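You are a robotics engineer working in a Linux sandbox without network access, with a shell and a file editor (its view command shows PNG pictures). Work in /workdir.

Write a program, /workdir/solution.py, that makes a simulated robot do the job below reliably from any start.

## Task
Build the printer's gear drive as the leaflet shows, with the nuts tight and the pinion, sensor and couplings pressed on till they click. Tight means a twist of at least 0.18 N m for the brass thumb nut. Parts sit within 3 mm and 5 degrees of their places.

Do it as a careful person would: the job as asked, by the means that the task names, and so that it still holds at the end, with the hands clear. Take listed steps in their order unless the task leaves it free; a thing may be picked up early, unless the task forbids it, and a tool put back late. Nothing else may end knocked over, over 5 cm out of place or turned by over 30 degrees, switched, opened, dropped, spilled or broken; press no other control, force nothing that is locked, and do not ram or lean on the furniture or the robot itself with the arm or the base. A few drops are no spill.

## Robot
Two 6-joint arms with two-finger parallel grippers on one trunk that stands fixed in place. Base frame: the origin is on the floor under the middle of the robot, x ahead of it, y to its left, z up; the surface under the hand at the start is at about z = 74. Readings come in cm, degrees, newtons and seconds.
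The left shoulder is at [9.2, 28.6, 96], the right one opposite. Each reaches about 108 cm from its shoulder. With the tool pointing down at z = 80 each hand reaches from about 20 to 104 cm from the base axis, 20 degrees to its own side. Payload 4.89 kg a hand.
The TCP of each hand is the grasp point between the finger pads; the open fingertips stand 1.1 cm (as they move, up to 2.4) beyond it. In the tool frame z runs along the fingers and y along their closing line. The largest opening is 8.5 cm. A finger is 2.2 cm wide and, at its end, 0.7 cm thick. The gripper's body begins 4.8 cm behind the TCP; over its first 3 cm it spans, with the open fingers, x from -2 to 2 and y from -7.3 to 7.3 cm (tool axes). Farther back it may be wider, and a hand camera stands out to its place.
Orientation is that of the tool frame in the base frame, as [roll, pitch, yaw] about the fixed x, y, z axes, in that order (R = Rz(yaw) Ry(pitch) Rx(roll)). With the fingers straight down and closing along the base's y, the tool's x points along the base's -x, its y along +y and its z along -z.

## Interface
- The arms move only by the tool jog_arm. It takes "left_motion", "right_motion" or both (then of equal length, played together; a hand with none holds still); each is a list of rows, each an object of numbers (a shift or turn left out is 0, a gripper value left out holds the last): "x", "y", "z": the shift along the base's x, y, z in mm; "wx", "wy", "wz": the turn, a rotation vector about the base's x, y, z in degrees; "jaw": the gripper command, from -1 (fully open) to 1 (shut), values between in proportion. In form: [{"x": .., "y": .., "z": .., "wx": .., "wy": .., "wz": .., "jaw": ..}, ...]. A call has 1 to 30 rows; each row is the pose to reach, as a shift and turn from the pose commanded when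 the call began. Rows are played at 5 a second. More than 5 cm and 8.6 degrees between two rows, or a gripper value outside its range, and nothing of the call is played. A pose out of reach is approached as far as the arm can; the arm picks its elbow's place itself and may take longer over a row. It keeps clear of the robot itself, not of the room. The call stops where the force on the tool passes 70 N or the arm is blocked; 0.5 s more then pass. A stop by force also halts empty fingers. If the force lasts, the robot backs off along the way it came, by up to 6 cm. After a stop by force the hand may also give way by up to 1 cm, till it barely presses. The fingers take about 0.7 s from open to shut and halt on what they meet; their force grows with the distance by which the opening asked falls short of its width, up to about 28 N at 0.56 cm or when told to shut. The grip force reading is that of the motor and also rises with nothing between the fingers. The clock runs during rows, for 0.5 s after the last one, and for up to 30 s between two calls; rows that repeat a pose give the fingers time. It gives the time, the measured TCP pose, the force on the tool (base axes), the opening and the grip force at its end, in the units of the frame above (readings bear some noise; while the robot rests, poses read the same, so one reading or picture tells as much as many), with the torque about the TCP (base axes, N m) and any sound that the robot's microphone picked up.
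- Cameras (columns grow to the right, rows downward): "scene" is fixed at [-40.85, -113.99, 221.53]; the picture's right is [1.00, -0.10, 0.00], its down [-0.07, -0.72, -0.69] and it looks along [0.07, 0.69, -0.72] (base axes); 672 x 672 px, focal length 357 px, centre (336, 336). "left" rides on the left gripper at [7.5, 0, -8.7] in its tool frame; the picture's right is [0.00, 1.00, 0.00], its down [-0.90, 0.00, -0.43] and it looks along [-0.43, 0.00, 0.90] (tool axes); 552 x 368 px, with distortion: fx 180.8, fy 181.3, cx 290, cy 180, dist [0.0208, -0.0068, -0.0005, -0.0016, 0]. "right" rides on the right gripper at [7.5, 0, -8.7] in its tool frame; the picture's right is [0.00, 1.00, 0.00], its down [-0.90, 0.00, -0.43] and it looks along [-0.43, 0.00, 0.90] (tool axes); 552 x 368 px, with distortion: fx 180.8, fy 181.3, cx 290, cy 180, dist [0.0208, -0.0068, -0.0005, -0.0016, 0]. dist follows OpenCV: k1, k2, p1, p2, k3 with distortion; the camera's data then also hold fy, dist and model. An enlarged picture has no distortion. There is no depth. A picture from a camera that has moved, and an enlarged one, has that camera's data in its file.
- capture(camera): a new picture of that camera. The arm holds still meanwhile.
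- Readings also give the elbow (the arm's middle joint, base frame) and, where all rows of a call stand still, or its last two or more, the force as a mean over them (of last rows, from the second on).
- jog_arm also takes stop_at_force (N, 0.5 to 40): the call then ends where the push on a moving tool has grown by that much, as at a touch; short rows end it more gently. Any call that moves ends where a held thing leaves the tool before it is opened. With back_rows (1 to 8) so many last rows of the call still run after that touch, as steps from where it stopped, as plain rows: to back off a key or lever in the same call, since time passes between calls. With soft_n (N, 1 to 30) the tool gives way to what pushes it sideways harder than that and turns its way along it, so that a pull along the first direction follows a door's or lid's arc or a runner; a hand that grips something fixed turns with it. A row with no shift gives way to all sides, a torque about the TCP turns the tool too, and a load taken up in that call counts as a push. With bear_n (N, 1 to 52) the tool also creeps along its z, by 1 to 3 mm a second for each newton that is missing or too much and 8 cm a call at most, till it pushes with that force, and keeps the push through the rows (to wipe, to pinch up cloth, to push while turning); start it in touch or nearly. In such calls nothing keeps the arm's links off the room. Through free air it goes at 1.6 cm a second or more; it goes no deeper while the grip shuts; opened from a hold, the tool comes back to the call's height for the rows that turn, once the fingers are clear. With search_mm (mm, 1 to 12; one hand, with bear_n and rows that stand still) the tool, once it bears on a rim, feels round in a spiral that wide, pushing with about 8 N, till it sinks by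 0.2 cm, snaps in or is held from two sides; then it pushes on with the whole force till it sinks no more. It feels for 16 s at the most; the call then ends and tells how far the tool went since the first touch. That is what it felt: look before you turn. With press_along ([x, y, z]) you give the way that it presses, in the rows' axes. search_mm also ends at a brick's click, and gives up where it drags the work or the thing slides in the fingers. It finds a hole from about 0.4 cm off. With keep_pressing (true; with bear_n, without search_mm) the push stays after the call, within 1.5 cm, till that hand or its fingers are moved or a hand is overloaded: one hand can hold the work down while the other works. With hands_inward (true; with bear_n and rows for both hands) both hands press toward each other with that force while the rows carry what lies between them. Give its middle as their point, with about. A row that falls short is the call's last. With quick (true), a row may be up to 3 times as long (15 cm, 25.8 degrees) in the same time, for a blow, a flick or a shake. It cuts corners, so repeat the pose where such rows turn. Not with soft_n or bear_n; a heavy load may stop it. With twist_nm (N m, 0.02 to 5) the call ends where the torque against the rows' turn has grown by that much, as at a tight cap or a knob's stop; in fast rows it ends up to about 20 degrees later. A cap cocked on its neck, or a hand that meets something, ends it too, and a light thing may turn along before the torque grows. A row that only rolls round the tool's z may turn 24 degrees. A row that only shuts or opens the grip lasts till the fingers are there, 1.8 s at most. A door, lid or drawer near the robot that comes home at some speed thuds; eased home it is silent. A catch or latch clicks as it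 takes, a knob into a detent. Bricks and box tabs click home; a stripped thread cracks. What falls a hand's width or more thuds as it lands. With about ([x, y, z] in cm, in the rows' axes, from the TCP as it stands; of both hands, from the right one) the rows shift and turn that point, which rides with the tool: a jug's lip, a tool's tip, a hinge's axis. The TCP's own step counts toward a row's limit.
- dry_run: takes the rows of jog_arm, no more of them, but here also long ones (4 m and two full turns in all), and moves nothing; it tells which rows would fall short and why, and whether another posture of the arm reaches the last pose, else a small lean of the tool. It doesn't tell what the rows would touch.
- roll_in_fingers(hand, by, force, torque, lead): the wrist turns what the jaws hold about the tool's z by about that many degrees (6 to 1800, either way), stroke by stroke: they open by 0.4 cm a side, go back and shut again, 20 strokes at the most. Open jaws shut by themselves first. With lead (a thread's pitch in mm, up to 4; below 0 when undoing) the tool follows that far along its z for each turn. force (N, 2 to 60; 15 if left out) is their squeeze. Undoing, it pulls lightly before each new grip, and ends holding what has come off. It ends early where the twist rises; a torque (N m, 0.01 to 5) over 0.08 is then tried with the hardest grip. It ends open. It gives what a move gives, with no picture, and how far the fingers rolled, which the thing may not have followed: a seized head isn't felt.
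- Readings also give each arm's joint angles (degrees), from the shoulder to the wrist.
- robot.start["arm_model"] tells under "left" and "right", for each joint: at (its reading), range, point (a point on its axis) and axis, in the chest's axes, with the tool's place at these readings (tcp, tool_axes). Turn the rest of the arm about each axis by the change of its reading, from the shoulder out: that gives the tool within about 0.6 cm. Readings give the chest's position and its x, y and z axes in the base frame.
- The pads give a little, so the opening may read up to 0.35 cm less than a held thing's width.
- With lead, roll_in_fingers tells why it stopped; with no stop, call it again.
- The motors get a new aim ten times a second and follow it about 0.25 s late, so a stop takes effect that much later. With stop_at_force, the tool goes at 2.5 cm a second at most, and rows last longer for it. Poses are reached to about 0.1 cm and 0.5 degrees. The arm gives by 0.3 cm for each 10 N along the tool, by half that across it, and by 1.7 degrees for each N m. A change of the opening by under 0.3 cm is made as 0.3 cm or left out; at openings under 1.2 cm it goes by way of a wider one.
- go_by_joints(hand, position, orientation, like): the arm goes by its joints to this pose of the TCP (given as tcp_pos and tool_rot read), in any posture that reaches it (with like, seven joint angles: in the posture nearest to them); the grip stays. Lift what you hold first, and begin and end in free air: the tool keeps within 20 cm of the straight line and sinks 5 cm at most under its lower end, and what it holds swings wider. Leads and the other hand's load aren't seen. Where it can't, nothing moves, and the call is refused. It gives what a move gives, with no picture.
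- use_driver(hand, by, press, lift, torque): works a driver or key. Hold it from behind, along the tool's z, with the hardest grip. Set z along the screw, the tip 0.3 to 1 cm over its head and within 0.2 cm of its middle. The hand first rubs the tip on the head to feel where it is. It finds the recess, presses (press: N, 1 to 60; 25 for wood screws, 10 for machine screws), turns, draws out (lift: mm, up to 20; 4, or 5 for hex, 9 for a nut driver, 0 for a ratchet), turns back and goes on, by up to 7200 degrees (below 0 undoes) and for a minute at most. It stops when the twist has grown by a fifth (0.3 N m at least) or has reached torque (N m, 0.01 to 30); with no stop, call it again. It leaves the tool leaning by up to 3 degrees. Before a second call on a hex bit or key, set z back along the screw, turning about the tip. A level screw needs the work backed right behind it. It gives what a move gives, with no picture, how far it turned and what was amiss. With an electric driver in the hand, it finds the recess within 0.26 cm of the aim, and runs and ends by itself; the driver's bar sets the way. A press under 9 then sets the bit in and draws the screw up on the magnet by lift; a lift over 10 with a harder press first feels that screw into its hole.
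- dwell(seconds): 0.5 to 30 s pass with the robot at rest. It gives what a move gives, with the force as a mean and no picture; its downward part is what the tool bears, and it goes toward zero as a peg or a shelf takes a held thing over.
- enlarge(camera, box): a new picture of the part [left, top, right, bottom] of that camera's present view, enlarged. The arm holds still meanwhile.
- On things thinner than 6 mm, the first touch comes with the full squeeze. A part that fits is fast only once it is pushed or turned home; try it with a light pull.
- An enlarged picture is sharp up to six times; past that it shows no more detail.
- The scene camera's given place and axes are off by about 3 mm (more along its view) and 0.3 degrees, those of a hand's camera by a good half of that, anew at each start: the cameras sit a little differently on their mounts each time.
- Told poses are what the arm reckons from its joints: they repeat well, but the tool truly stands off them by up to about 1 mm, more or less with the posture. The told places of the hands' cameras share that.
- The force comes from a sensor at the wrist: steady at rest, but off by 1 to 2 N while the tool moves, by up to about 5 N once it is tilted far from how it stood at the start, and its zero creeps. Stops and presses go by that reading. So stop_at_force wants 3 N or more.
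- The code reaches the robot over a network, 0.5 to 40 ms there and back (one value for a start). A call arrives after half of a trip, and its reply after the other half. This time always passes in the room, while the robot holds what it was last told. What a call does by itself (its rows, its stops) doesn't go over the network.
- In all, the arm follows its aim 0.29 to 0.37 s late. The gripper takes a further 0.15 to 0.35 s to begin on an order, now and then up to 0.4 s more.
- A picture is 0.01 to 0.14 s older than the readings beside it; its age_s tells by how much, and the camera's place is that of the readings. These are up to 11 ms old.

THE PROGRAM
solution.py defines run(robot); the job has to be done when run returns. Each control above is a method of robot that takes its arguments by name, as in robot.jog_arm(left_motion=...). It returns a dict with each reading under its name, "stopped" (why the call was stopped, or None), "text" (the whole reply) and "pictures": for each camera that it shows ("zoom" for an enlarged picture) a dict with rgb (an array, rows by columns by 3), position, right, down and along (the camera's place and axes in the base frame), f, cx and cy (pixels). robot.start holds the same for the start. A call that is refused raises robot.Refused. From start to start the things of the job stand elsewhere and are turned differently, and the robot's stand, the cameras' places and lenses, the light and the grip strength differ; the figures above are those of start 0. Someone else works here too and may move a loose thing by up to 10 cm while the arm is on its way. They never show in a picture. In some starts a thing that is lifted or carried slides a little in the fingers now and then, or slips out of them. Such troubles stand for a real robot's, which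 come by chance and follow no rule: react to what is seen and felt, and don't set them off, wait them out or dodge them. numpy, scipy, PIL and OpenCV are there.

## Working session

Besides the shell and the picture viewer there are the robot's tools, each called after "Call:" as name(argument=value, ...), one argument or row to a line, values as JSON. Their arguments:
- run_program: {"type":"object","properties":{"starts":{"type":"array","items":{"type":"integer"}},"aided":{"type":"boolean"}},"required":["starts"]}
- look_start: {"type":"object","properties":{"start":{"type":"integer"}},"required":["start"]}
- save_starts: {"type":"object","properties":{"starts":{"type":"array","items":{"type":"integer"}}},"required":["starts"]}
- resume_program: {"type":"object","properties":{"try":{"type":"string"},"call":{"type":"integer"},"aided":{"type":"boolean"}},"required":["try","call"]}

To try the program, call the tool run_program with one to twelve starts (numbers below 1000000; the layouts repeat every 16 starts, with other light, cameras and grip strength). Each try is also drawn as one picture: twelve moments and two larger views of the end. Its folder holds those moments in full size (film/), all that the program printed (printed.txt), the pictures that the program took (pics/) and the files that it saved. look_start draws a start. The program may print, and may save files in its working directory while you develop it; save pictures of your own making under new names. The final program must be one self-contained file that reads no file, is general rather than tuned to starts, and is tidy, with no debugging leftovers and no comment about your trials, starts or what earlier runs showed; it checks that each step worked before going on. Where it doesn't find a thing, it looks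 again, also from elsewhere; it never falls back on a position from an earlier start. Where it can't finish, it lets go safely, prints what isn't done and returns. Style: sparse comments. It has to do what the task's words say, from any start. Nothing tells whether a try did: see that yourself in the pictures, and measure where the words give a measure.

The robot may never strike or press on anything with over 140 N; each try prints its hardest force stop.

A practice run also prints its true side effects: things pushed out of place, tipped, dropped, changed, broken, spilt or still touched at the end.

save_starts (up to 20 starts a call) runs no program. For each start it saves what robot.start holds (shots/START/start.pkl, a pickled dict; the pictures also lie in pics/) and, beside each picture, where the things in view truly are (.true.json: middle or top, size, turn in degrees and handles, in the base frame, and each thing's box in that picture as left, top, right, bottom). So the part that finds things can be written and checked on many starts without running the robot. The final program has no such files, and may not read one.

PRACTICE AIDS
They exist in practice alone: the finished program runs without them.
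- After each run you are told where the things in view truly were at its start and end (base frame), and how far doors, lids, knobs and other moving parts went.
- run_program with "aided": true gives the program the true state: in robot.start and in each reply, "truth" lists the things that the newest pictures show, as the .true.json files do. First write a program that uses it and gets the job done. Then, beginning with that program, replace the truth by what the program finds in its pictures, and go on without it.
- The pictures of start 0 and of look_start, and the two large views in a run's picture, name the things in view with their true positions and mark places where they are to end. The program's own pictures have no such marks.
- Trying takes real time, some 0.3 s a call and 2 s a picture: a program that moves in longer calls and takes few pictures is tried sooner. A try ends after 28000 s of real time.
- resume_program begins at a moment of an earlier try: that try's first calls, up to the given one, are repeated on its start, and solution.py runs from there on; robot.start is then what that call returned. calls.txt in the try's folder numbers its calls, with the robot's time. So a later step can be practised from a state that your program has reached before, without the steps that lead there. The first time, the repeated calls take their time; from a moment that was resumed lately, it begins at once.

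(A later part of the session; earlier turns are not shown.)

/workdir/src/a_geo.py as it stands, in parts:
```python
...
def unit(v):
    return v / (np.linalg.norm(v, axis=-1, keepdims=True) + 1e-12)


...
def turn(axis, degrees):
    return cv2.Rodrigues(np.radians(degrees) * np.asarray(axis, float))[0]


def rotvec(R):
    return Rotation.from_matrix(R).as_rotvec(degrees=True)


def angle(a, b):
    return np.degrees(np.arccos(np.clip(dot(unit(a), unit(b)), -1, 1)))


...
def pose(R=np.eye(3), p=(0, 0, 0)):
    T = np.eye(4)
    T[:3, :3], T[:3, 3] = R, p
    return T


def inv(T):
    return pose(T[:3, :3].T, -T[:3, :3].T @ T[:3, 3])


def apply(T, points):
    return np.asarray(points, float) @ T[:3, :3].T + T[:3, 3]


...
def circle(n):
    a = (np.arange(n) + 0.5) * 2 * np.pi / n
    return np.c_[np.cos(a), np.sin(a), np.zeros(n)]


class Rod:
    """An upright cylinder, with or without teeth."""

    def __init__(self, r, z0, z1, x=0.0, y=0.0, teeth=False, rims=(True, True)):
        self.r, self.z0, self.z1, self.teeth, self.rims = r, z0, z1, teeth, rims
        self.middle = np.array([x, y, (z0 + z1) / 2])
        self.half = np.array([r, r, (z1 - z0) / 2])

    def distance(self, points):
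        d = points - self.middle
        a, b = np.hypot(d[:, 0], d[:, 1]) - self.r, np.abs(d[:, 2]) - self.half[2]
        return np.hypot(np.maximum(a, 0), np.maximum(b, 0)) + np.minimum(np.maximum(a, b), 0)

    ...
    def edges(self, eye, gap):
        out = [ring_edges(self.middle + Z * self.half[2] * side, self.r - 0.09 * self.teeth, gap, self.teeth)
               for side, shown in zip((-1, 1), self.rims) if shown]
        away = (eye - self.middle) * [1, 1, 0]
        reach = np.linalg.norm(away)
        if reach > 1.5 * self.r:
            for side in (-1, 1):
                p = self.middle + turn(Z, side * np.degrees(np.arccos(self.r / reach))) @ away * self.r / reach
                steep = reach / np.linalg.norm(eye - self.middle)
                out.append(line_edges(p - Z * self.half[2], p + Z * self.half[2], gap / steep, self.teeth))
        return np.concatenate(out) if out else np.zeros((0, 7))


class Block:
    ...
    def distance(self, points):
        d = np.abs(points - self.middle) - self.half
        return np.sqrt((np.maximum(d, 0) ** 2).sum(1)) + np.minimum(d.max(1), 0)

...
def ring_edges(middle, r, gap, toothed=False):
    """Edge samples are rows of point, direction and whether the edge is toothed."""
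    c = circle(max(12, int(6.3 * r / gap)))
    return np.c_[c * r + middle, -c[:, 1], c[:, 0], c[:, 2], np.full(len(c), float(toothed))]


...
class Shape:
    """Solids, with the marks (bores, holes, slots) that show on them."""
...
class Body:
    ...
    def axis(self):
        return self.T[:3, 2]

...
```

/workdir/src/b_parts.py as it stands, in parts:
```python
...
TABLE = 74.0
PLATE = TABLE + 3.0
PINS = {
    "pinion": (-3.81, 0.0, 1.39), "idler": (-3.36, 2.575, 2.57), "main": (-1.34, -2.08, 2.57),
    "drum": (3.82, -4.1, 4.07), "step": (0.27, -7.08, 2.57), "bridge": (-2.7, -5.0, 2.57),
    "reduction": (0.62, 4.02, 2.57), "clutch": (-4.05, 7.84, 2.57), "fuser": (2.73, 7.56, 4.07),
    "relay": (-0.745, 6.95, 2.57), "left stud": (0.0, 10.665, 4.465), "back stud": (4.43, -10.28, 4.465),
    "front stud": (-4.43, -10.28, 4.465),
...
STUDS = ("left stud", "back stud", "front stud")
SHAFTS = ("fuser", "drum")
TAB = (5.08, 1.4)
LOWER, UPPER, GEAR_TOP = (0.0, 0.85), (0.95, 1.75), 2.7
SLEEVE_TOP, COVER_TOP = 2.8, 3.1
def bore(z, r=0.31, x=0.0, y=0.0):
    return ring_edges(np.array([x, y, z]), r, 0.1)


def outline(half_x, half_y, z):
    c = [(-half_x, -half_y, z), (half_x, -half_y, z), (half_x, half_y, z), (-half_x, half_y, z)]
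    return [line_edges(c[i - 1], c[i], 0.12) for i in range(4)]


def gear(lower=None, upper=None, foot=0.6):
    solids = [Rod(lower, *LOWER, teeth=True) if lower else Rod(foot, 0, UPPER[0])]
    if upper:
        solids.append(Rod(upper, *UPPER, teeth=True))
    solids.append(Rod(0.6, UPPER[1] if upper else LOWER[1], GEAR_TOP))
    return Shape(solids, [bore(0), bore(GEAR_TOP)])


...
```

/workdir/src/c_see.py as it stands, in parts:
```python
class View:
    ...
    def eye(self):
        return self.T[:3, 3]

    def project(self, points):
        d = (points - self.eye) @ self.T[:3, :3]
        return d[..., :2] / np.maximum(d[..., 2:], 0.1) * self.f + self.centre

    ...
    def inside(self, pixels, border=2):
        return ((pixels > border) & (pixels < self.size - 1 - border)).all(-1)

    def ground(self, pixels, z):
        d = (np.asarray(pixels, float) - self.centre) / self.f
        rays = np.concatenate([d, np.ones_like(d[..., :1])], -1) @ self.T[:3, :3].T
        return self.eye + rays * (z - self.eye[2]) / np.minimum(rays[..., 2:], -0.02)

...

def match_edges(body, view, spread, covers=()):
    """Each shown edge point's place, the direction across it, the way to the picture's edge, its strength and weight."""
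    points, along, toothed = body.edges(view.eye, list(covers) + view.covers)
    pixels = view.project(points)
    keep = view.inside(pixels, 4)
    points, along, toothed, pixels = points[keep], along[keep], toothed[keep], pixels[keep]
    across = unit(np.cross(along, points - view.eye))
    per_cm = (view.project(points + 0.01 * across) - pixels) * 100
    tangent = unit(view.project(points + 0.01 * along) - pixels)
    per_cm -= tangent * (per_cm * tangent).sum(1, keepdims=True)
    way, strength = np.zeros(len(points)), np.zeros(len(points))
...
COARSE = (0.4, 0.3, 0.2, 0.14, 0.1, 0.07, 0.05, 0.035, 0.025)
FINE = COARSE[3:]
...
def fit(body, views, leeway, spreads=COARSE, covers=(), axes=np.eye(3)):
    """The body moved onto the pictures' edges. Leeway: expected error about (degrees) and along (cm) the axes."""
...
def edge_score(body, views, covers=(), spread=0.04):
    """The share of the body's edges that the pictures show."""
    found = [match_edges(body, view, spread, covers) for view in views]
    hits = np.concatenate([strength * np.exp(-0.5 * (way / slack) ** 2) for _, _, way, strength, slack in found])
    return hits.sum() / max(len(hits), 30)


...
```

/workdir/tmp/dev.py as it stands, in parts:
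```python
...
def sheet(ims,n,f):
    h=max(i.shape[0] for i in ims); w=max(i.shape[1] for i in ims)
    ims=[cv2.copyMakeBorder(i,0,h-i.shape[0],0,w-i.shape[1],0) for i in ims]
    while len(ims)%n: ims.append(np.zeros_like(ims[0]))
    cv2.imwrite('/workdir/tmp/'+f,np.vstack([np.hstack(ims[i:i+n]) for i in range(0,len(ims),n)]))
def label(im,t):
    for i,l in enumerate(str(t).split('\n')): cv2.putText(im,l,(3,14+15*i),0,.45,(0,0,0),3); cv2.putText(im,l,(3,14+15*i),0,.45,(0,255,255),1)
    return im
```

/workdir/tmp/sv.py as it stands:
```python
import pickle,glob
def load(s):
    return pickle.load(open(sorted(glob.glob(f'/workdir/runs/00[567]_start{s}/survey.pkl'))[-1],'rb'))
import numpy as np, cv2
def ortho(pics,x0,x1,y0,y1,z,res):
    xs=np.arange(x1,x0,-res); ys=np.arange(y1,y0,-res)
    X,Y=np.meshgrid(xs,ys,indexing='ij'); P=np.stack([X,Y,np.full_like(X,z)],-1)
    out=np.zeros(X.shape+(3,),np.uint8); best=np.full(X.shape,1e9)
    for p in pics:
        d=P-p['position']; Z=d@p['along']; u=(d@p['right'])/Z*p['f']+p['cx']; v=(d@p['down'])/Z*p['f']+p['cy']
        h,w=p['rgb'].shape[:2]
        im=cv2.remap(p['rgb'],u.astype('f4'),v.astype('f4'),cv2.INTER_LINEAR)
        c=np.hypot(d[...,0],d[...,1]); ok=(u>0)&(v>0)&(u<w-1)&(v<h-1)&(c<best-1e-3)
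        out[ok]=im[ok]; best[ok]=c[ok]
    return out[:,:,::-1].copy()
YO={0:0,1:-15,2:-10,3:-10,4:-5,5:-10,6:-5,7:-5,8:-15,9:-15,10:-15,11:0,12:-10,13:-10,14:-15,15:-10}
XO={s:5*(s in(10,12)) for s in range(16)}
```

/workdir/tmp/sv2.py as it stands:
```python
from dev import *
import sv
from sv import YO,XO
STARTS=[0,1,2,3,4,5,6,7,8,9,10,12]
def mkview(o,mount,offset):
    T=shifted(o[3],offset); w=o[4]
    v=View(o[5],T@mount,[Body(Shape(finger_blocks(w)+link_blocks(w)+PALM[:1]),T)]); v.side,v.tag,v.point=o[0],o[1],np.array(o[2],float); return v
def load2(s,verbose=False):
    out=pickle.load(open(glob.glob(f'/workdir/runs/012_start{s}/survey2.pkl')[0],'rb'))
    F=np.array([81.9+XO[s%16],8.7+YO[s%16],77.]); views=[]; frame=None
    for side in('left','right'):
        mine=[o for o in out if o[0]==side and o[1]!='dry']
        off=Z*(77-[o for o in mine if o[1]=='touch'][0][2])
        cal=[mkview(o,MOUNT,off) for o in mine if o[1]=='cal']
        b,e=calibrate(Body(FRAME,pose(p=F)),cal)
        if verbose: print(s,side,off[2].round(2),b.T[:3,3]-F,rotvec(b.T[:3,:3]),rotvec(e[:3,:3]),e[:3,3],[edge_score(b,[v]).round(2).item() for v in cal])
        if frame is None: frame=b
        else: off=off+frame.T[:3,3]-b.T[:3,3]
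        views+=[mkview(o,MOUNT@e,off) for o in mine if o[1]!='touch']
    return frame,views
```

View /workdir/tmp/m0.png

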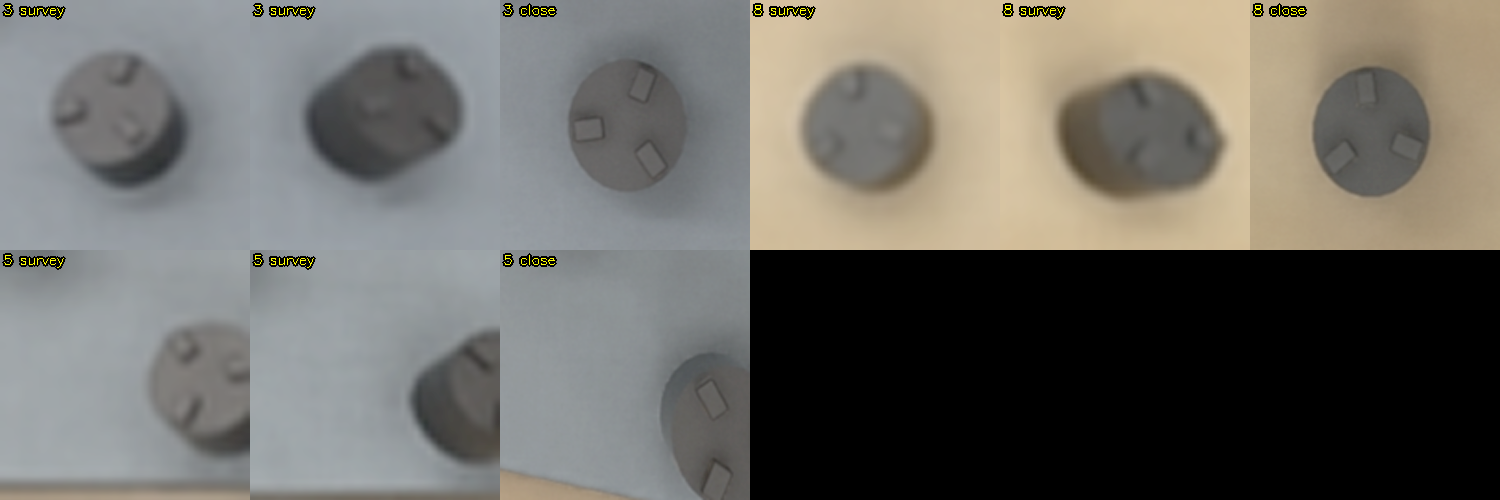

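View /workdir/tmp/m1.png

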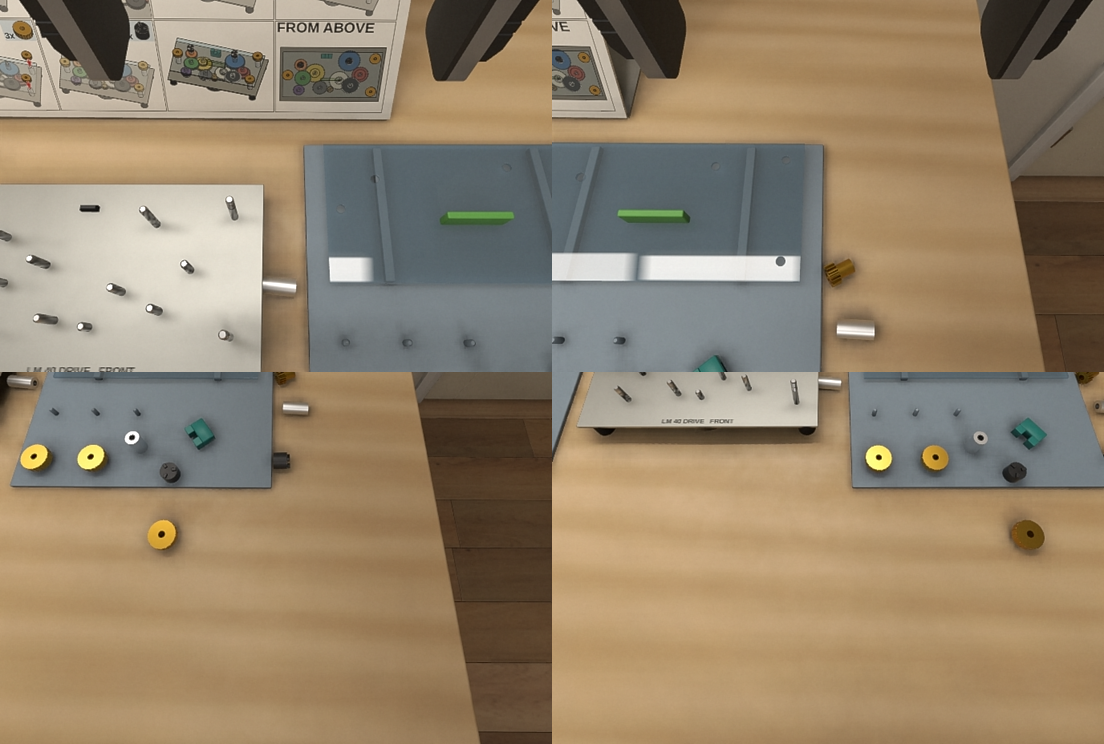

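```bash
cd /workdir; python3 - <<'E'
s=open('src/a_geo.py').read()
s=s.replace('''    def __init__(self, r, z0, z1, x=0.0, y=0.0, teeth=False, rims=(True, True)):
        self.r, self.z0, self.z1, self.teeth, self.rims = r, z0, z1, teeth, rims
''','''    def __init__(self, r, z0, z1, x=0.0, y=0.0, teeth=False, sharp=True):
        self.r, self.z0, self.z1, self.teeth, self.sharp = r, z0, z1, teeth, sharp
''')
s=s.replace('''        out = [ring_edges(self.middle + Z * self.half[2] * side, self.r - 0.09 * self.teeth, gap, self.teeth)
               for side, shown in zip((-1, 1), self.rims) if shown]
''','''        if not self.sharp:
            return np.zeros((0, 7))
        out = [ring_edges(self.middle + Z * self.half[2] * side, self.r - 0.09 * self.teeth, gap, self.teeth) for side in (-1, 1)]
''')
s=s.replace("        return np.concatenate(out) if out else np.zeros((0, 7))\n","        return np.concatenate(out)\n")
open('src/a_geo.py','w').write(s)

s=open('src/b_parts.py').read()
a=s.index('def gear(')
s=s[:a]+'''class Kind(Shape):
    """A kind of part: its colour, the range of its brightness against the wood's, and how many the drive has."""

    def __init__(self, name, colour, solids, marks, gap=0.15, count=1, shade=(-9, 9), reversible=False):
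        super().__init__(solids, marks, gap)
        self.name, self.colour, self.count, self.shade, self.reversible = name, colour, count, shade, reversible
        self.round = isinstance(solids[0], Rod)
        self.coloured = solids[1:] if name == "cover" else solids


def gear(name, colour, lower=None, upper=None, foot=None, **more):
    solids = [Rod(lower, *LOWER, teeth=True) if lower else Rod(foot or 0.6, 0, UPPER[0])]
    if upper:
        solids.append(Rod(upper, *UPPER, teeth=True))
    solids.append(Rod(0.6, UPPER[1] if upper else LOWER[1], GEAR_TOP))
    return Kind(name, colour, solids, [bore(0), bore(GEAR_TOP)], reversible=not (lower or foot), **more)


KINDS = {kind.name: kind for kind in (
    gear("main", "grey", 2.5, 1.09, shade=(-0.25, 9)), gear("idler", "grey", 1.91, shade=(-1.2, 0)),
    gear("bridge", "grey", None, 2.32, shade=(-9, -0.4)), gear("step", "red", 2.11, 1.42), gear("drum", "blue", 2.7),
    gear("reduction", "yellow", 2.5, 1.27), gear("relay", "green", None, 2.08), gear("fuser", "orange", None, 1.6),
    gear("clutch", "purple", None, 1.52, 1.1),
    Kind("pinion", "yellow", [Rod(0.89, 0, 0.82, teeth=True), Rod(0.6, 0.82, 2.2)], [bore(0), bore(2.2)], 0.12),
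    Kind("sensor", "teal", [Block(-0.6, 0.6, -1.3, 1.3, 0, 1.42), Block(-0.6, 0.6, -1.3, -0.41, 1.42, 2.2),
                            Block(-0.6, 0.6, 0.41, 1.3, 1.42, 2.2)], outline(0.25, 0.7, 0)),
    Kind("sleeve", "grey", [Rod(0.705, 0, SLEEVE_TOP)], [bore(0, 0.325), bore(SLEEVE_TOP, 0.325)], 0.12, 3, (-0.8, 9), True),
    Kind("nut", "yellow", [Rod(0.7, 0, 0.48), Rod(1.32, 0.48, 1.5)], [bore(0, 0.33), bore(1.5, 0.33)], 0.12, 3),
    Kind("coupling", "grey", [Rod(0.9, 0, 1.4), Rod(0.6, 1.4, 1.7, sharp=False)], [bore(0)], 0.12, 2, (-9, -0.35)),
    Kind("cover", "green", [Block(-6, 6, -11.8, 11.8, 0, 0.3), Block(-1.41, -0.81, -2.6, 2.6, 0.3, 2.3)],
         [bore(0.3, 0.36, *PINS[name][:2]) for name in STUDS + SHAFTS], 0.3),
)}
FRAME = Shape([Block(-7.2, 7.2, -12.5, 12.5, -0.3, 0), Block(TAB[0] - 0.22, TAB[0] + 0.22, TAB[1] - 0.7, TAB[1] + 0.7, 0, 0.43)]
              + [Rod(0.295, 0, h - 0.176, x, y) for x, y, h in PINS.values()],
              [bore(h, 0.176, x, y) for x, y, h in PINS.values()], 0.3)
FEET = Shape([Rod(0.9, -3, -0.3, x, y) for x in (-6, 6) for y in (-11.3, 11.3)])
BOARD = Block(-12.5, 12.5, -13.5, 13.5, -0.6, 0)
BOARDS = (Shape([BOARD] + [Rod(0.25, 0, 1.2, x, y) for x in (-8.4, 0, 8.4) for y in (-8.83, 0, 8.83)], gap=0.3),
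          Shape([BOARD] + [Rod(0.25, 0, 1.2, -4.25, y) for y in (1.6, 6.1, 10.6)]
                + [Block(0.1, 11.8, y - 0.38, y + 0.38, 0, 0.8) for y in (-7.05, 7.05)], gap=0.3))
LEAFLET = Shape([Block(-0.3, 12, -21.3, 21.3, -4, 28.5)])
LEAFLET_LEAN = 20
'''
open('src/b_parts.py','w').write(s)

s=open('src/c_see.py').read()
s=s.replace('''

def match_edges(''','''
    def paint(self, bodies, grow=0.0):
        mask = np.zeros(self.size[::-1], np.uint8)
        for body in bodies:
            rim = int(2 * grow * min(self.scale(body.middle), 60))
            for solid in body.shape.solids:
                pixels = self.project(apply(body.T, solid.corners()))
                hull = cv2.convexHull(np.clip(pixels, -2e4, 2e4).round().astype(np.int32))
                cv2.fillConvexPoly(mask, hull, 1)
                if rim:
                    cv2.polylines(mask, [hull], True, 1, rim)
        return mask > 0

    def classify(self, surfaces=()):
        """Names each pixel's colour, with the picture balanced on the surfaces that should show, wood by default."""
        logs = np.log(cv2.GaussianBlur(self.rgb.astype(np.float32), (0, 0), 1.0) + 4)
        tone = logs @ np.array([[1, 0, 0.33], [-1, -1, 0.34], [0, 1, 0.33]], np.float32)
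        off = tone.copy()
        for body, expected in surfaces:
            mask = self.paint([body])
            off[mask] = tone[mask] - expected
        off, shift = off[::6, ::6].reshape(-1, 3), np.array(WOOD)
        for reach in (0.2, 0.14, 0.1, 0.07, 0.05):
            near = np.linalg.norm(off[:, :2] - shift[:2], axis=1) < reach
            if near.sum() > 30:
                shift = np.median(off[near], axis=0)
        u, v, self.light = np.moveaxis(tone - shift.astype(np.float32), 2, 0)
        self.labels = np.argmin([np.hypot(u - a, v - b) for _, a, b in COLOURS], axis=0).astype(np.uint8)

    def mask(self, colour):
        return np.array([name == colour for name, _, _ in COLOURS])[self.labels]


def match_edges(''')
s='''

# Colours are log(red / green) and log(blue / green), less those of the wooden top; a third figure is log brightness.
WOOD, BOARD_TONE, PLATE_TONE = (0.18, -0.3, 4.8), (-0.25, 0.34, -0.13), (-0.15, 0.23, 0.15)
COLOURS = [("wood", 0, 0), ("wood", 0.05, -0.1), ("board", -0.25, 0.34), ("board", -0.3, 0.4), ("grey", -0.15, 0.25), ("blue", -0.52, 0.63),
           ("purple", 0.08, 0.72), ("red", 0.55, 0.16), ("green", -0.57, -0.27), ("orange", 0.37, -0.22), ("orange", 0.45, -0.65),
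           ("yellow", -0.02, -0.46), ("yellow", 0.1, -0.8), ("teal", -0.89, 0.23)]
'''+s
open('src/c_see.py','w').write(s)
E
cat > src/e_scene.py <<'E'


def find_sheets(views, colour, z, half_x, half_y, turns, backed=False):
    """The likeliest poses of a rectangle of this colour with something else round it, from a map of the top."""
    cell = 0.5
    xs, ys = np.arange(35, 130, cell), np.arange(-75, 75, cell)
    points = np.stack(np.meshgrid(xs, ys, [z], indexing="ij"), -1)[:, :, 0]
    votes, count = np.zeros((2,) + points.shape[:2], np.float32)
    for view in views:
        value = view.mask(colour) - 1.0 * view.mask("wood") - 0.5 * (view.mask("board") & (colour != "board"))
        shown = ~view.paint(view.covers, 0.3)
        pixels = view.project(points).astype(np.float32)
        votes += cv2.remap((value * shown).astype(np.float32), pixels, None, cv2.INTER_LINEAR)
        count += cv2.remap(shown.astype(np.float32), pixels, None, cv2.INTER_LINEAR)
    votes /= np.maximum(count, 1)
    steps = np.arange(-48, 49) * cell
    grid = np.stack(np.meshgrid(steps, steps, [0], indexing="ij"), -1)[:, :, 0]
    found = []
    for degrees in turns:
        x, y, _ = np.moveaxis(grid @ turn(Z, degrees), 2, 0)
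        out = np.maximum(abs(x) - half_x, abs(y) - half_y)
        kernel = (np.clip(-2 * out / cell, -1, 1) * (out < 2) * ~(backed & (x > half_x))).astype(np.float32)
        worth = cv2.filter2D(votes, -1, kernel / abs(kernel).sum(), borderType=cv2.BORDER_CONSTANT)
        for _ in range(2):
            _, best, _, (j, i) = cv2.minMaxLoc(worth)
            found.append((best, pose(turn(Z, degrees), points[i, j])))
            cv2.circle(worth, (j, i), int(half_y / cell), -1, -1)
    found.sort(key=lambda f: -f[0])
    return [(worth, T) for i, (worth, T) in enumerate(found)
            if all(np.linalg.norm(T[:3, 3] - other[:3, 3]) > half_y for _, other in found[:i])][:2]


def fit_sheet(shapes, T, views, turns):
    """The shape and turn that suit the pictures best, with the score."""
    views = [view for view in views if view.inside(view.project(apply(T, shapes[0].corners[:8])), 0).any()]
    leeway = (0.05, 0.05, 5, 1, 1, 0.1)
    slab = fit(Body(Shape(shapes[0].solids[:1], gap=0.5), T), views, leeway, (0.8, 0.6, 0.4, 0.3, 0.2, 0.14))
    options = [fit(Body(shape, slab.T @ pose(turn(Z, degrees))), views, leeway, FINE[:3]) for shape in shapes for degrees in turns]
    return max(((edge_score(body, views, spread=0.1) if views else 0, body) for body in options), key=lambda o: o[0])


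def attitudes(kind):
    """The ways a part may lie."""
    if kind.name == "cover":
        return [turn(Z, yaw) for yaw in np.arange(0, 360, 6)]
    if not kind.round:
        faces = [(np.eye(3), 180), (turn(Y, 90), 360), (turn(X, 90), 360), (turn(Y, 180), 180), (turn(Y, 70), 360), (turn(Y, 110), 360)]
        return [turn(Z, yaw) @ face for face, span in faces for yaw in range(0, span, 15)]
    tilts = range(0, 91 if kind.reversible else 181, 15)
    return [turn(axis, tilt) for tilt in tilts for axis in circle(max(1, round(24 * np.sin(np.radians(tilt)))))]


def stencil(body, view, zoom):
    """The body's coloured outline as a small picture, its top face counting double, and that picture's corner."""
    outlines = [view.project(apply(body.T, solid.corners())) * zoom for solid in body.shape.coloured]
    low = np.floor(np.concatenate(outlines).min(0))
    picture = np.zeros((np.concatenate(outlines).max(0) - low + 2).astype(int)[::-1], np.float32)
    shiny = body.shape.name == "sleeve"
    for pixels in outlines:
        cv2.fillConvexPoly(picture, cv2.convexHull(((pixels - low) * 16).astype(np.int32)), 0.5 if shiny else 1, shift=4)
    if shiny and body.axis @ unit(view.eye - body.middle) > 0.5:
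        cv2.fillConvexPoly(picture, ((outlines[0][len(outlines[0]) // 2:] - low) * 16).astype(np.int32), 1.5, shift=4)
    return picture, low


class Part(Body):
    def __init__(self, body, score=1.0):
        super().__init__(body.shape, body.T)
        self.kind, self.score = body.shape, score


class Scene:
    """What is known to stand on the table."""

    def __init__(self):
        self.frame, self.leaflet = None, None
        self.boards, self.loose, self.mounted = [], [], []

    def find_frame(self, views):
        for worth, T in find_sheets(views, "grey", PLATE, 7.2, 12.5, range(-90, 90, 4)):
            score, frame = fit_sheet([FRAME], T, views, (0, 180))
            if worth > 0.5 and score > 0.55:
                self.frame = frame
                return True
        return False

    def find_fixtures(self, views):
        sheets = find_sheets(views, "board", TABLE + 0.6, 12.5, 13.5, range(-90, 90, 4))
        self.boards = [fit_sheet(BOARDS, T, views, (0, 180))[1] for worth, T in sheets if worth > 0.4]
        worth, T = find_sheets(views, "grey", TABLE, 1.0, 21, range(-30, 31), backed=True)[0]
        if worth > 0.4:
            self.leaflet = Body(LEAFLET, T @ pose(turn(Y, LEAFLET_LEAN), -X))

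    def fixtures(self):
        return [self.frame, Body(FEET, self.frame.T)] + self.boards + [self.leaflet] * bool(self.leaflet)

    def bodies(self, but=None):
        return [body for body in self.fixtures() + self.loose + self.mounted if body is not but]

    def floors(self, view, pixel):
        """The heights on which a thing seen at this pixel may rest."""
        def over(body, z, margin):
            return body.shape.solids[0].distance(apply(inv(body.T), view.ground([pixel], z + 1)) * [1, 1, 0])[0] < margin

        floors = [TABLE + 0.6 * any(over(board, TABLE, 0.3) for board in self.boards)]
        stacked = [1.4] * bool(self.mounted) + [COVER_TOP] * any(part.kind.name == "cover" for part in self.mounted)
        return floors + [PLATE + z for z in [0] + stacked if over(self.frame, PLATE + z, 0.5)]

    def classify(self, view):
        view.classify([(board, BOARD_TONE) for board in self.boards] + [(self.frame, PLATE_TONE)] * bool(self.frame))

    def covers(self, view, body):
        """The bodies that may hide some of this one."""
        ray = unit(view.eye - body.middle)
        return [other for other in [self.frame] + self.loose + self.mounted
                if other is not body and getattr(other.shape, "name", "") != "cover"
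                and np.linalg.norm(np.cross(other.middle - body.middle, ray)) < other.shape.radius + body.shape.radius]

    def evidence(self, view, colour):
        """1 where the colour shows and nothing known explains it, -1 where it doesn't show, 0 where hidden."""
        parts = self.loose + self.mounted
        solid = [part for part in parts if part.kind.name != "cover"]
        alike = [part for part in parts if part.kind.colour == colour or colour == "grey"]
        value = np.where(view.mask(colour), 1.0, -1.0).astype(np.float32)
        value[view.paint(solid + [self.frame] * (colour == "grey")) & (value < 0)] = 0
        value[view.paint(view.covers + alike + [self.frame] * (colour == "grey") + [self.leaflet] * bool(self.leaflet), 0.2)] = 0
        return value

    def identify(self, view, evidence, blob, kinds):
        """The part that best explains a patch of colour, or None."""
        pixel = np.argwhere(blob).mean(0)[::-1]
        shade, best = np.median(view.light[blob]), (0, None)
        for kind, floor in itertools.product(kinds, self.floors(view, pixel)):
            corners = np.concatenate([solid.corners() for solid in kind.coloured])
            middle = (corners.min(0) + corners.max(0)) / 2
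            radius = np.linalg.norm(corners - middle, axis=1).max()
            scale = view.scale(view.ground(pixel, floor + 1))
            if not (kind.shade[0] < shade < kind.shade[1] and 0.25 < blob.sum() / (radius * scale) ** 2 < 14):
                continue
            zoom = min(1.0, 14 / (radius * scale))
            reach = int(zoom * (2 * radius * scale + 0.5 * np.sqrt(blob.sum())))
            origin = np.round(pixel * zoom) - reach
            patch = cv2.warpAffine(evidence, np.c_[np.eye(2) * zoom, -origin], (2 * reach, 2 * reach))
            guesses = []
            for R in attitudes(kind):
                height = floor - (kind.corners @ R[2]).min() + middle @ R[2]
                body = Body(kind, pose(R, view.ground(pixel, height) - R @ middle))
                picture, low = stencil(body, view, zoom)
                if max(picture.shape) < 2 * reach:
                    _, gain, _, at = cv2.minMaxLoc(cv2.matchTemplate(patch, picture, cv2.TM_CCORR))
                    T = pose(R, view.ground(pixel + (origin + at - low) / zoom, height) - R @ middle)
                    guesses.append((gain, abs(R[2, 2] - 1) < 1e-6 and kind.round, Body(kind, T)))
            guesses.sort(key=lambda g: -g[0])
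            for body in [body for i, (gain, upright, body) in enumerate(guesses) if gain > 0 and (i < 4 or upright)]:
                covers = self.covers(view, body)
                body = fit(body, [view], (8, 8, 8, 0.5, 0.5, 0.25), COARSE[1:-2], covers)
                score = edge_score(body, [view], covers, 0.06)
                picture, low = stencil(body, view, zoom)
                shown = cv2.warpAffine(evidence, np.c_[np.eye(2) * zoom, -low], picture.shape[::-1]) * picture
                fill = np.maximum(shown, 0).sum() / picture.sum()
                merit = np.maximum(shown, 0.5 * shown).sum() / (zoom * scale) ** 2 * score ** 2 * (1 if body.axis[2] > -0.5 else 0.85)
                if fill > 0.4 and score > 0.4 and merit > best[0]:
                    best = merit, Part(body, score)
                    best[1].debug = (round(fill, 2), round(float(shade), 2))
        return best[1]

    def scan(self, view, kinds=None):
        """Checks the known parts in a picture, and looks in it for those that are missing."""
        self.classify(view)
        hidden = view.paint(view.covers, 0.3)
        for part in list(self.loose):
            pixels = view.project(apply(part.T, part.kind.coloured[-1].corners() if part.kind.name == "cover" else part.kind.corners))
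            if view.inside(pixels).all() and not hidden[tuple(pixels.astype(int).T[::-1])].any():
                covers = self.covers(view, part)
                moved = fit(part, [view], (4, 4, 4, 0.3, 0.3, 0.2), FINE[:3], covers)
                if edge_score(moved, [view], covers, 0.06) < 0.7 * part.score:
                    self.loose.remove(part)
        kinds = kinds or [kind for kind in KINDS.values() if self.missing(kind)]
        scale = view.scale(view.ground(view.size / 2, TABLE + 1))
        for colour in dict.fromkeys(kind.colour for kind in kinds):
            alike = [kind for kind in KINDS.values() if kind.colour == colour and any(self.missing(kind, self.mounted) for _ in [0])]
            tried = np.zeros(view.labels.shape, bool)
            for _ in range(12):
                evidence = self.evidence(view, colour)
                smooth = cv2.GaussianBlur(((evidence > 0) & ~tried).astype(np.float32), (0, 0), 0.2 * scale)
                n, blobs, stats, _ = cv2.connectedComponentsWithStats((smooth > 0.5).astype(np.uint8))
                areas = stats[1:, cv2.CC_STAT_AREA] / scale ** 2
                areas[areas > 90] = 0
                if n < 2 or areas.max() < 0.6:
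                    break
                blob = blobs == areas.argmax() + 1
                part = self.identify(view, evidence, blob, alike)
                if part:
                    self.add(part)
                tried |= view.paint([part], 0.2) if part and (view.paint([part]) & blob).any() else blob
        view.blurs.clear()

    def missing(self, kind, among=None):
        return kind.count - sum(part.kind is kind for part in (self.loose + self.mounted if among is None else among))

    def add(self, part):
        self.loose.append(part)
        if self.missing(part.kind) < 0:
            self.loose.remove(min((other for other in self.loose if other.kind is part.kind), key=lambda other: other.score))
E
cd tmp; cat > t1.py <<'E'
from sv2 import *
import time,sys
ims=[]
for s in STARTS:
    frame,views=load2(s); sc=Scene(); t=time.time()
    out=[]
    for v in views:
        if v.tag=='first':
            v.classify(); ok=sc.find_frame([v]); out.append((sc.frame.T[:3,3]-frame.T[:3,3]).round(1) if ok else None)
    sc.frame=frame
    sv_=[v for v in views if v.tag in('survey','first')]
    for v in sv_: sc.classify(v)
    sc.find_fixtures(sv_)
    print(s,out,[(BOARDS.index(b.shape),(b.T[:3,3]-frame.T[:3,3]).round(1),rotvec(b.T[:3,:3])[2].round(0).item()) for b in sc.boards],sc.leaflet and ((sc.leaflet.T[:3,3]-frame.T[:3,3]).round(1),np.degrees(np.arctan2(-sc.leaflet.T[0,1],sc.leaflet.T[1,1])).round()),round(time.time()-t,1))
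E
python3 t1.py
```

```text
0 [array([ 0. ,  0.1, -0. ]), array([ 0. ,  0.1, -0. ])] [(1, array([ -0.5, -29.6,  -2.3]), -0.0), (0, array([-0.4, 29.5, -2.3]), 180.0)] (array([16.6, -4.2, -3. ]), np.float64(-0.0)) 2.5
1 [array([ 0. , -0.1, -0.1]), array([ 0., -0., -0.])] [(1, array([ -0.5, -29.6,  -2.3]), -0.0), (0, array([-0.5, 29.4, -2.4]), 0.0)] (array([16.6, -1.3, -3. ]), np.float64(-0.0)) 2.4
2 [array([ 0.1, -0. , -0. ]), array([ 0., -0., -0.])] [(1, array([ -0.3, -30.5,  -2.3]), 1.0), (0, array([-0.4, 29.6, -2.4]), 0.0)] (array([16.5, -3.7, -3. ]), np.float64(-2.0)) 2.2
3 [array([ 0.1,  0. , -0. ]), array([ 0.1, -0. , -0. ])] [(1, array([ -0.4, -29.6,  -2.3]), 0.0), (0, array([-0.5, 29.6, -2.4]), 0.0)] (array([17.1,  0.8, -3. ]), np.float64(-0.0)) 2.2
4 [array([ 0.1, -0. , -0. ]), array([ 0.,  0., -0.])] [(1, array([ -0.4, -29.6,  -2.4]), 0.0), (0, array([-0.4, 29.5, -2.3]), 180.0)] (array([17.1, -0.7, -3. ]), np.float64(-0.0)) 2.2
5 [array([ 0. ,  0.1, -0. ]), array([ 0., -0., -0.])] [(1, array([ -0.5, -29.5,  -2.3]), -0.0), (0, array([-0.5, 29.5, -2.3]), 179.0)] (array([15.1, -3.2, -3. ]), np.float64(-1.0)) 2.2
6 [array([ 0.,  0., -0.]), array([ 0.1,  0. , -0. ])] [(1, array([ -0.5, -29.6,  -2.3]), -0.0), (0, array([-0.5, 29.5, -2.3]), 1.0)] (array([16.6, -2.3, -3. ]), np.float64(2.0)) 2.3
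7 [array([ 0.1, -0. , -0. ]), array([ 0.1,  0. , -0. ])] [(1, array([ -0.4, -29.6,  -2.4]), 0.0), (0, array([-0.5, 29.5, -2.3]), 0.0)] (array([15.1,  1.3, -3. ]), np.float64(2.0)) 2.2
8 [array([ 0. , -0.1, -0. ]), array([-0. , -0.1, -0. ])] [(1, array([ -0.5, -29.6,  -2.3]), 0.0), (0, array([ 0.5, 30.8, -2.4]), -178.0)] (array([17.1, -0.7, -3. ]), np.float64(1.0)) 2.3
9 [array([ 0.1, -0.1, -0. ]), array([ 0.,  0., -0.])] [(1, array([ -0.5, -29.5,  -2.3]), -0.0), (0, array([-0.5, 29.5, -2.3]), 180.0)] (array([15.6,  6.3, -3. ]), np.float64(2.0)) 2.5
10 [array([ 0.1, -0. , -0. ]), array([-0., -0., -0.])] [(1, array([ -0.5, -29.6,  -2.3]), -0.0), (0, array([-0.5, 29.5, -2.4]), -180.0)] (array([15.6,  7.9, -3. ]), np.float64(-4.0)) 2.4
12 [array([ 0.1, -0. , -0. ]), array([ 0.1,  0. , -0. ])] [(1, array([ -0.4, -29.5,  -2.3]), -0.0), (0, array([-0.4, 29.5, -2.3]), -0.0)] (array([16.5, -5.1, -3. ]), np.float64(-3.0)) 2.4
```

```bash
cd /workdir/tmp; cat > t2.py <<'E'
from sv2 import *
import time,sys,collections
def build(s):
    frame,views=load2(s); sc=Scene(); sc.frame=frame
    sv_=[v for v in views if v.tag in('survey',)]
    for v in sv_: sc.classify(v)
    sc.find_fixtures(sv_)
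    return sc,views,sv_
def topview(sc,views,k=7):
    xs=np.arange(114,48,-1/k); ys=np.arange(58,-58,-1/k)
    P=np.stack(np.meshgrid(xs,ys,[75.5],indexing='ij'),-1)[:,:,0]; out=np.zeros(P.shape,'u1'); best=np.full(P.shape[:2],1e9)
    for v in views:
        px=v.project(P).astype('f4'); c=np.linalg.norm((P-v.eye)[...,:2],axis=2); ok=v.inside(px)&(c<best)&(cv2.remap(v.paint(v.covers).astype('u1'),px,None,0)==0)
        out[ok]=cv2.remap(v.rgb,px,None,1)[ok][:,::-1]; best[ok]=c[ok]
    f=lambda p:(int((58-p[1])*k),int((114-p[0])*k))
    for b in sc.boards+[sc.leaflet]:
        if b is None: continue
        for so in b.shape.solids:
            c=apply(b.T,so.corners())
            if b is sc.leaflet: c=apply(b.T,[(0,-21,0),(0,21,0),(0,0,1)])
            cv2.polylines(out,[cv2.convexHull(np.array([f(p) for p in c]))],True,(255,255,0),1)
    for p in sc.loose:
        cv2.line(out,f(p.T[:3,3]),f(p.T[:3,3]+3*p.axis),(0,0,255),2)
        cv2.putText(out,f"{p.kind.name[:3]}{p.score*100:.0f}",(f(p.middle)[0]+8,f(p.middle)[1]-8),0,.4,(0,255,255),1)
    return out
if __name__=='__main__':
  ims=[]
  for s in ([int(a) for a in sys.argv[1:]] or STARTS):
    sc,views,sv_=build(s); t=time.time()
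    for v in sv_: sc.scan(v)
    truth=sv.load(s)[1]; bad=[]
    for o in truth:
        n=[k for k in KINDS if k in o['name']]
        if not n or 'board' in o['name']: continue
        d=[(np.linalg.norm(p.middle-o['centre']),p) for p in sc.loose if p.kind.name==n[0]]
        if not d: bad.append((n[0],'none')); continue
        e,p=min(d,key=lambda x:x[0]); tl=angle(p.axis,Z); tt=o['tilt']
        if p.kind.reversible: tl=min(tl,180-tl); tt=min(tt,180-tt)
        if e>.5 or abs(tl-tt)>8: bad.append((n[0],(p.middle-o['centre']).round(1).tolist(),round(tl),tt,round(float(p.score),2)))
    print(s,round(time.time()-t,1),'missing',[(k.name,sc.missing(k)) for k in KINDS.values() if sc.missing(k)],'low',[(p.kind.name,round(float(p.score),2)) for p in sc.loose if p.score<.6],'bad',bad)
    ims.append(label(topview(sc,sv_),s))
  sheet(ims[:6],2,'m0.png')
  if ims[6:]: sheet(ims[6:],2,'m1.png')
E
python3 t2.py
```

```text
0 7.2 missing [] low [('cover', 0.42)] bad [('idler', [0.1, -0.2, -0.2], 2, 13, 0.81), ('cover', [0.4, -0.1, -0.7], 1, 0, 0.42), ('sleeve', [0.7, -0.3, 0.2], 29, 0, 0.91), ('sensor', [-0.1, -0.5, -0.1], 70, 109, 0.84)]
1 7.9 missing [] low [('sleeve', 0.52), ('sleeve', 0.58)] bad [('cover', [0.4, 0.2, -0.7], 3, 0, 0.68), ('sleeve', [2.3, 9.4, 0.1], 29, 0, 0.83), ('sleeve', [-2.1, 14.0, 0.2], 29, 0, 0.58), ('sleeve', [0.2, -0.6, 0.1], 29, 0, 0.83), ('nut', [0.1, 0.2, 0.2], 15, 0, 0.93), ('coupling', [-0.1, 0.1, 0.3], 14, 0, 0.83)]
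2 5.6 missing [] low [('cover', 0.52)] bad [('cover', [0.3, -0.6, -0.6], 2, 5, 0.52), ('sleeve', [-0.1, -0.1, 0.9], 44, 90, 0.78), ('sleeve', [0.2, -0.3, 0.1], 13, 0, 0.95), ('sleeve', [0.6, -0.6, 0.2], 29, 0, 0.89), ('nut', [0.1, 0.1, 0.2], 14, 0, 0.93), ('coupling', [0.1, 0.0, 0.5], 29, 0, 0.87)]
3 5.6 missing [] low [('cover', 0.56)] bad [('idler', [0.3, 0.5, 0.4], 107, 0, 0.76), ('fuser', [-0.0, 0.0, 0.3], 56, 47, 0.86), ('cover', [0.4, -0.5, -0.8], 3, 0, 0.56), ('sleeve', [0.8, -0.7, 0.2], 32, 0, 0.84), ('sleeve', [0.1, 0.7, 0.2], 27, 0, 0.9), ('coupling', [0.1, -0.1, 0.5], 30, 0, 0.8)]
4 6.4 missing [] low [('cover', 0.57)] bad [('cover', [0.4, -0.1, -0.7], 2, 0, 0.57), ('sleeve', [-0.2, -0.0, 0.9], 46, 90, 0.73), ('sleeve', [-0.2, -0.3, 0.1], 14, 0, 0.93), ('coupling', [0.1, 0.1, 0.3], 16, 0, 0.88)]
5 5.0 missing [] low [('sleeve', 0.47)] bad [('cover', [0.1, -0.4, -0.7], 2, 0, 0.62), ('sleeve', [9.3, 9.8, 0.2], 31, 0, 0.47), ('sleeve', [-0.2, -0.3, 0.9], 15, 90, 0.77), ('sleeve', [-0.1, 0.0, 0.9], 44, 90, 0.78)]
6 5.2 missing [('nut', 1)] low [] bad [('step', [-0.7, -0.5, -0.3], 151, 16, 0.83), ('idler', [0.2, 0.3, 0.4], 107, 0, 0.72), ('reduction', [0.2, -0.0, -0.4], 2, 11, 0.76), ('cover', [0.2, -0.2, -0.7], 2, 0, 0.67), ('sleeve', [-0.3, -0.3, 0.1], 15, 0, 0.96), ('sleeve', [-7.9, 13.9, 0.7], 15, 0, 0.96), ('nut', [-11.5, -4.0, -0.6], 2, 0, 0.94), ('coupling', [-2.6, 6.9, 0.1], 0, 0, 0.98), ('pinion', [-0.3, -0.2, 0.7], 47, 90, 0.85)]
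7 5.7 missing [] low [('cover', 0.55)] bad [('idler', [0.2, -0.1, -0.4], 1, 13, 0.78), ('reduction', [-0.0, 0.0, 0.7], 14, 0, 0.76), ('cover', [0.7, 0.6, -1.1], 3, 6, 0.55), ('sleeve', [0.2, -0.4, 0.1], 16, 0, 0.94), ('sleeve', [0.4, -0.1, 0.1], 15, 0, 0.83), ('coupling', [0.1, -0.1, 0.3], 14, 0, 0.88), ('nut', [-0.1, -0.2, 0.4], 45, 0, 0.71), ('pinion', [-0.1, -0.1, 0.5], 14, 90, 0.83), ('sensor', [-0.1, -0.2, 0.7], 91, 90, 0.76)]
8 5.3 missing [] low [('cover', 0.53)] bad [('drum', [-0.3, 0.0, 0.7], 15, 0, 0.67), ('cover', [0.2, -0.7, -0.7], 2, 0, 0.53), ('sleeve', [4.3, -3.3, 0.1], 15, 0, 0.87), ('sleeve', [0.1, -0.4, 0.1], 16, 0, 0.86), ('sleeve', [0.1, 0.3, 0.1], 15, 0, 0.87), ('nut', [-0.3, -0.1, -0.3], 2, 30, 0.89), ('coupling', [-0.1, -0.1, 0.3], 14, 0, 0.86)]
9 5.0 missing [] low [('cover', 0.52)] bad [('main', [-0.1, -0.4, 0.7], 14, 14, 0.83), ('cover', [0.2, -0.7, -0.7], 3, 0, 0.52), ('sleeve', [-0.2, -0.4, 0.9], 15, 90, 0.78), ('sleeve', [0.5, -0.8, 0.2], 32, 0, 0.81), ('sleeve', [1.6, -0.9, -0.1], 61, 0, 0.79), ('nut', [-0.2, 0.2, 0.2], 15, 0, 0.93), ('pinion', [-0.1, 0.0, 0.5], 15, 90, 0.83)]
10 5.7 missing [('idler', 1)] low [('cover', 0.53)] bad [('bridge', [0.0, 0.1, 0.2], 9, 0, 0.82), ('idler', 'none'), ('fuser', [0.0, 0.0, 0.3], 59, 49, 0.84), ('cover', [0.4, -0.8, -0.8], 2, 0, 0.53), ('sleeve', [0.2, 0.6, 0.1], 27, 0, 0.89), ('sleeve', [0.2, 0.3, 0.1], 16, 0, 0.95), ('sleeve', [0.4, -0.0, 0.1], 15, 0, 0.89), ('coupling', [-0.1, -0.1, 0.4], 15, 0, 0.94)]
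12 5.7 missing [] low [] bad [('idler', [0.4, 0.4, -0.4], 4, 13, 0.78), ('reduction', [0.5, -0.1, -0.5], 1, 0, 0.86), ('fuser', [0.1, 0.0, 0.3], 59, 47, 0.79), ('cover', [0.4, -0.1, -0.7], 2, 0, 0.65), ('sleeve', [0.3, 0.3, 0.1], 15, 0, 0.84), ('sleeve', [0.2, -0.3, 0.1], 14, 0, 0.85), ('sleeve', [-0.2, -0.3, 1.0], 31, 90, 0.84), ('nut', [15.4, 10.9, 0.6], 1, 0, 0.95), ('coupling', [0.2, 0.0, 0.3], 15, 0, 0.91)]
```

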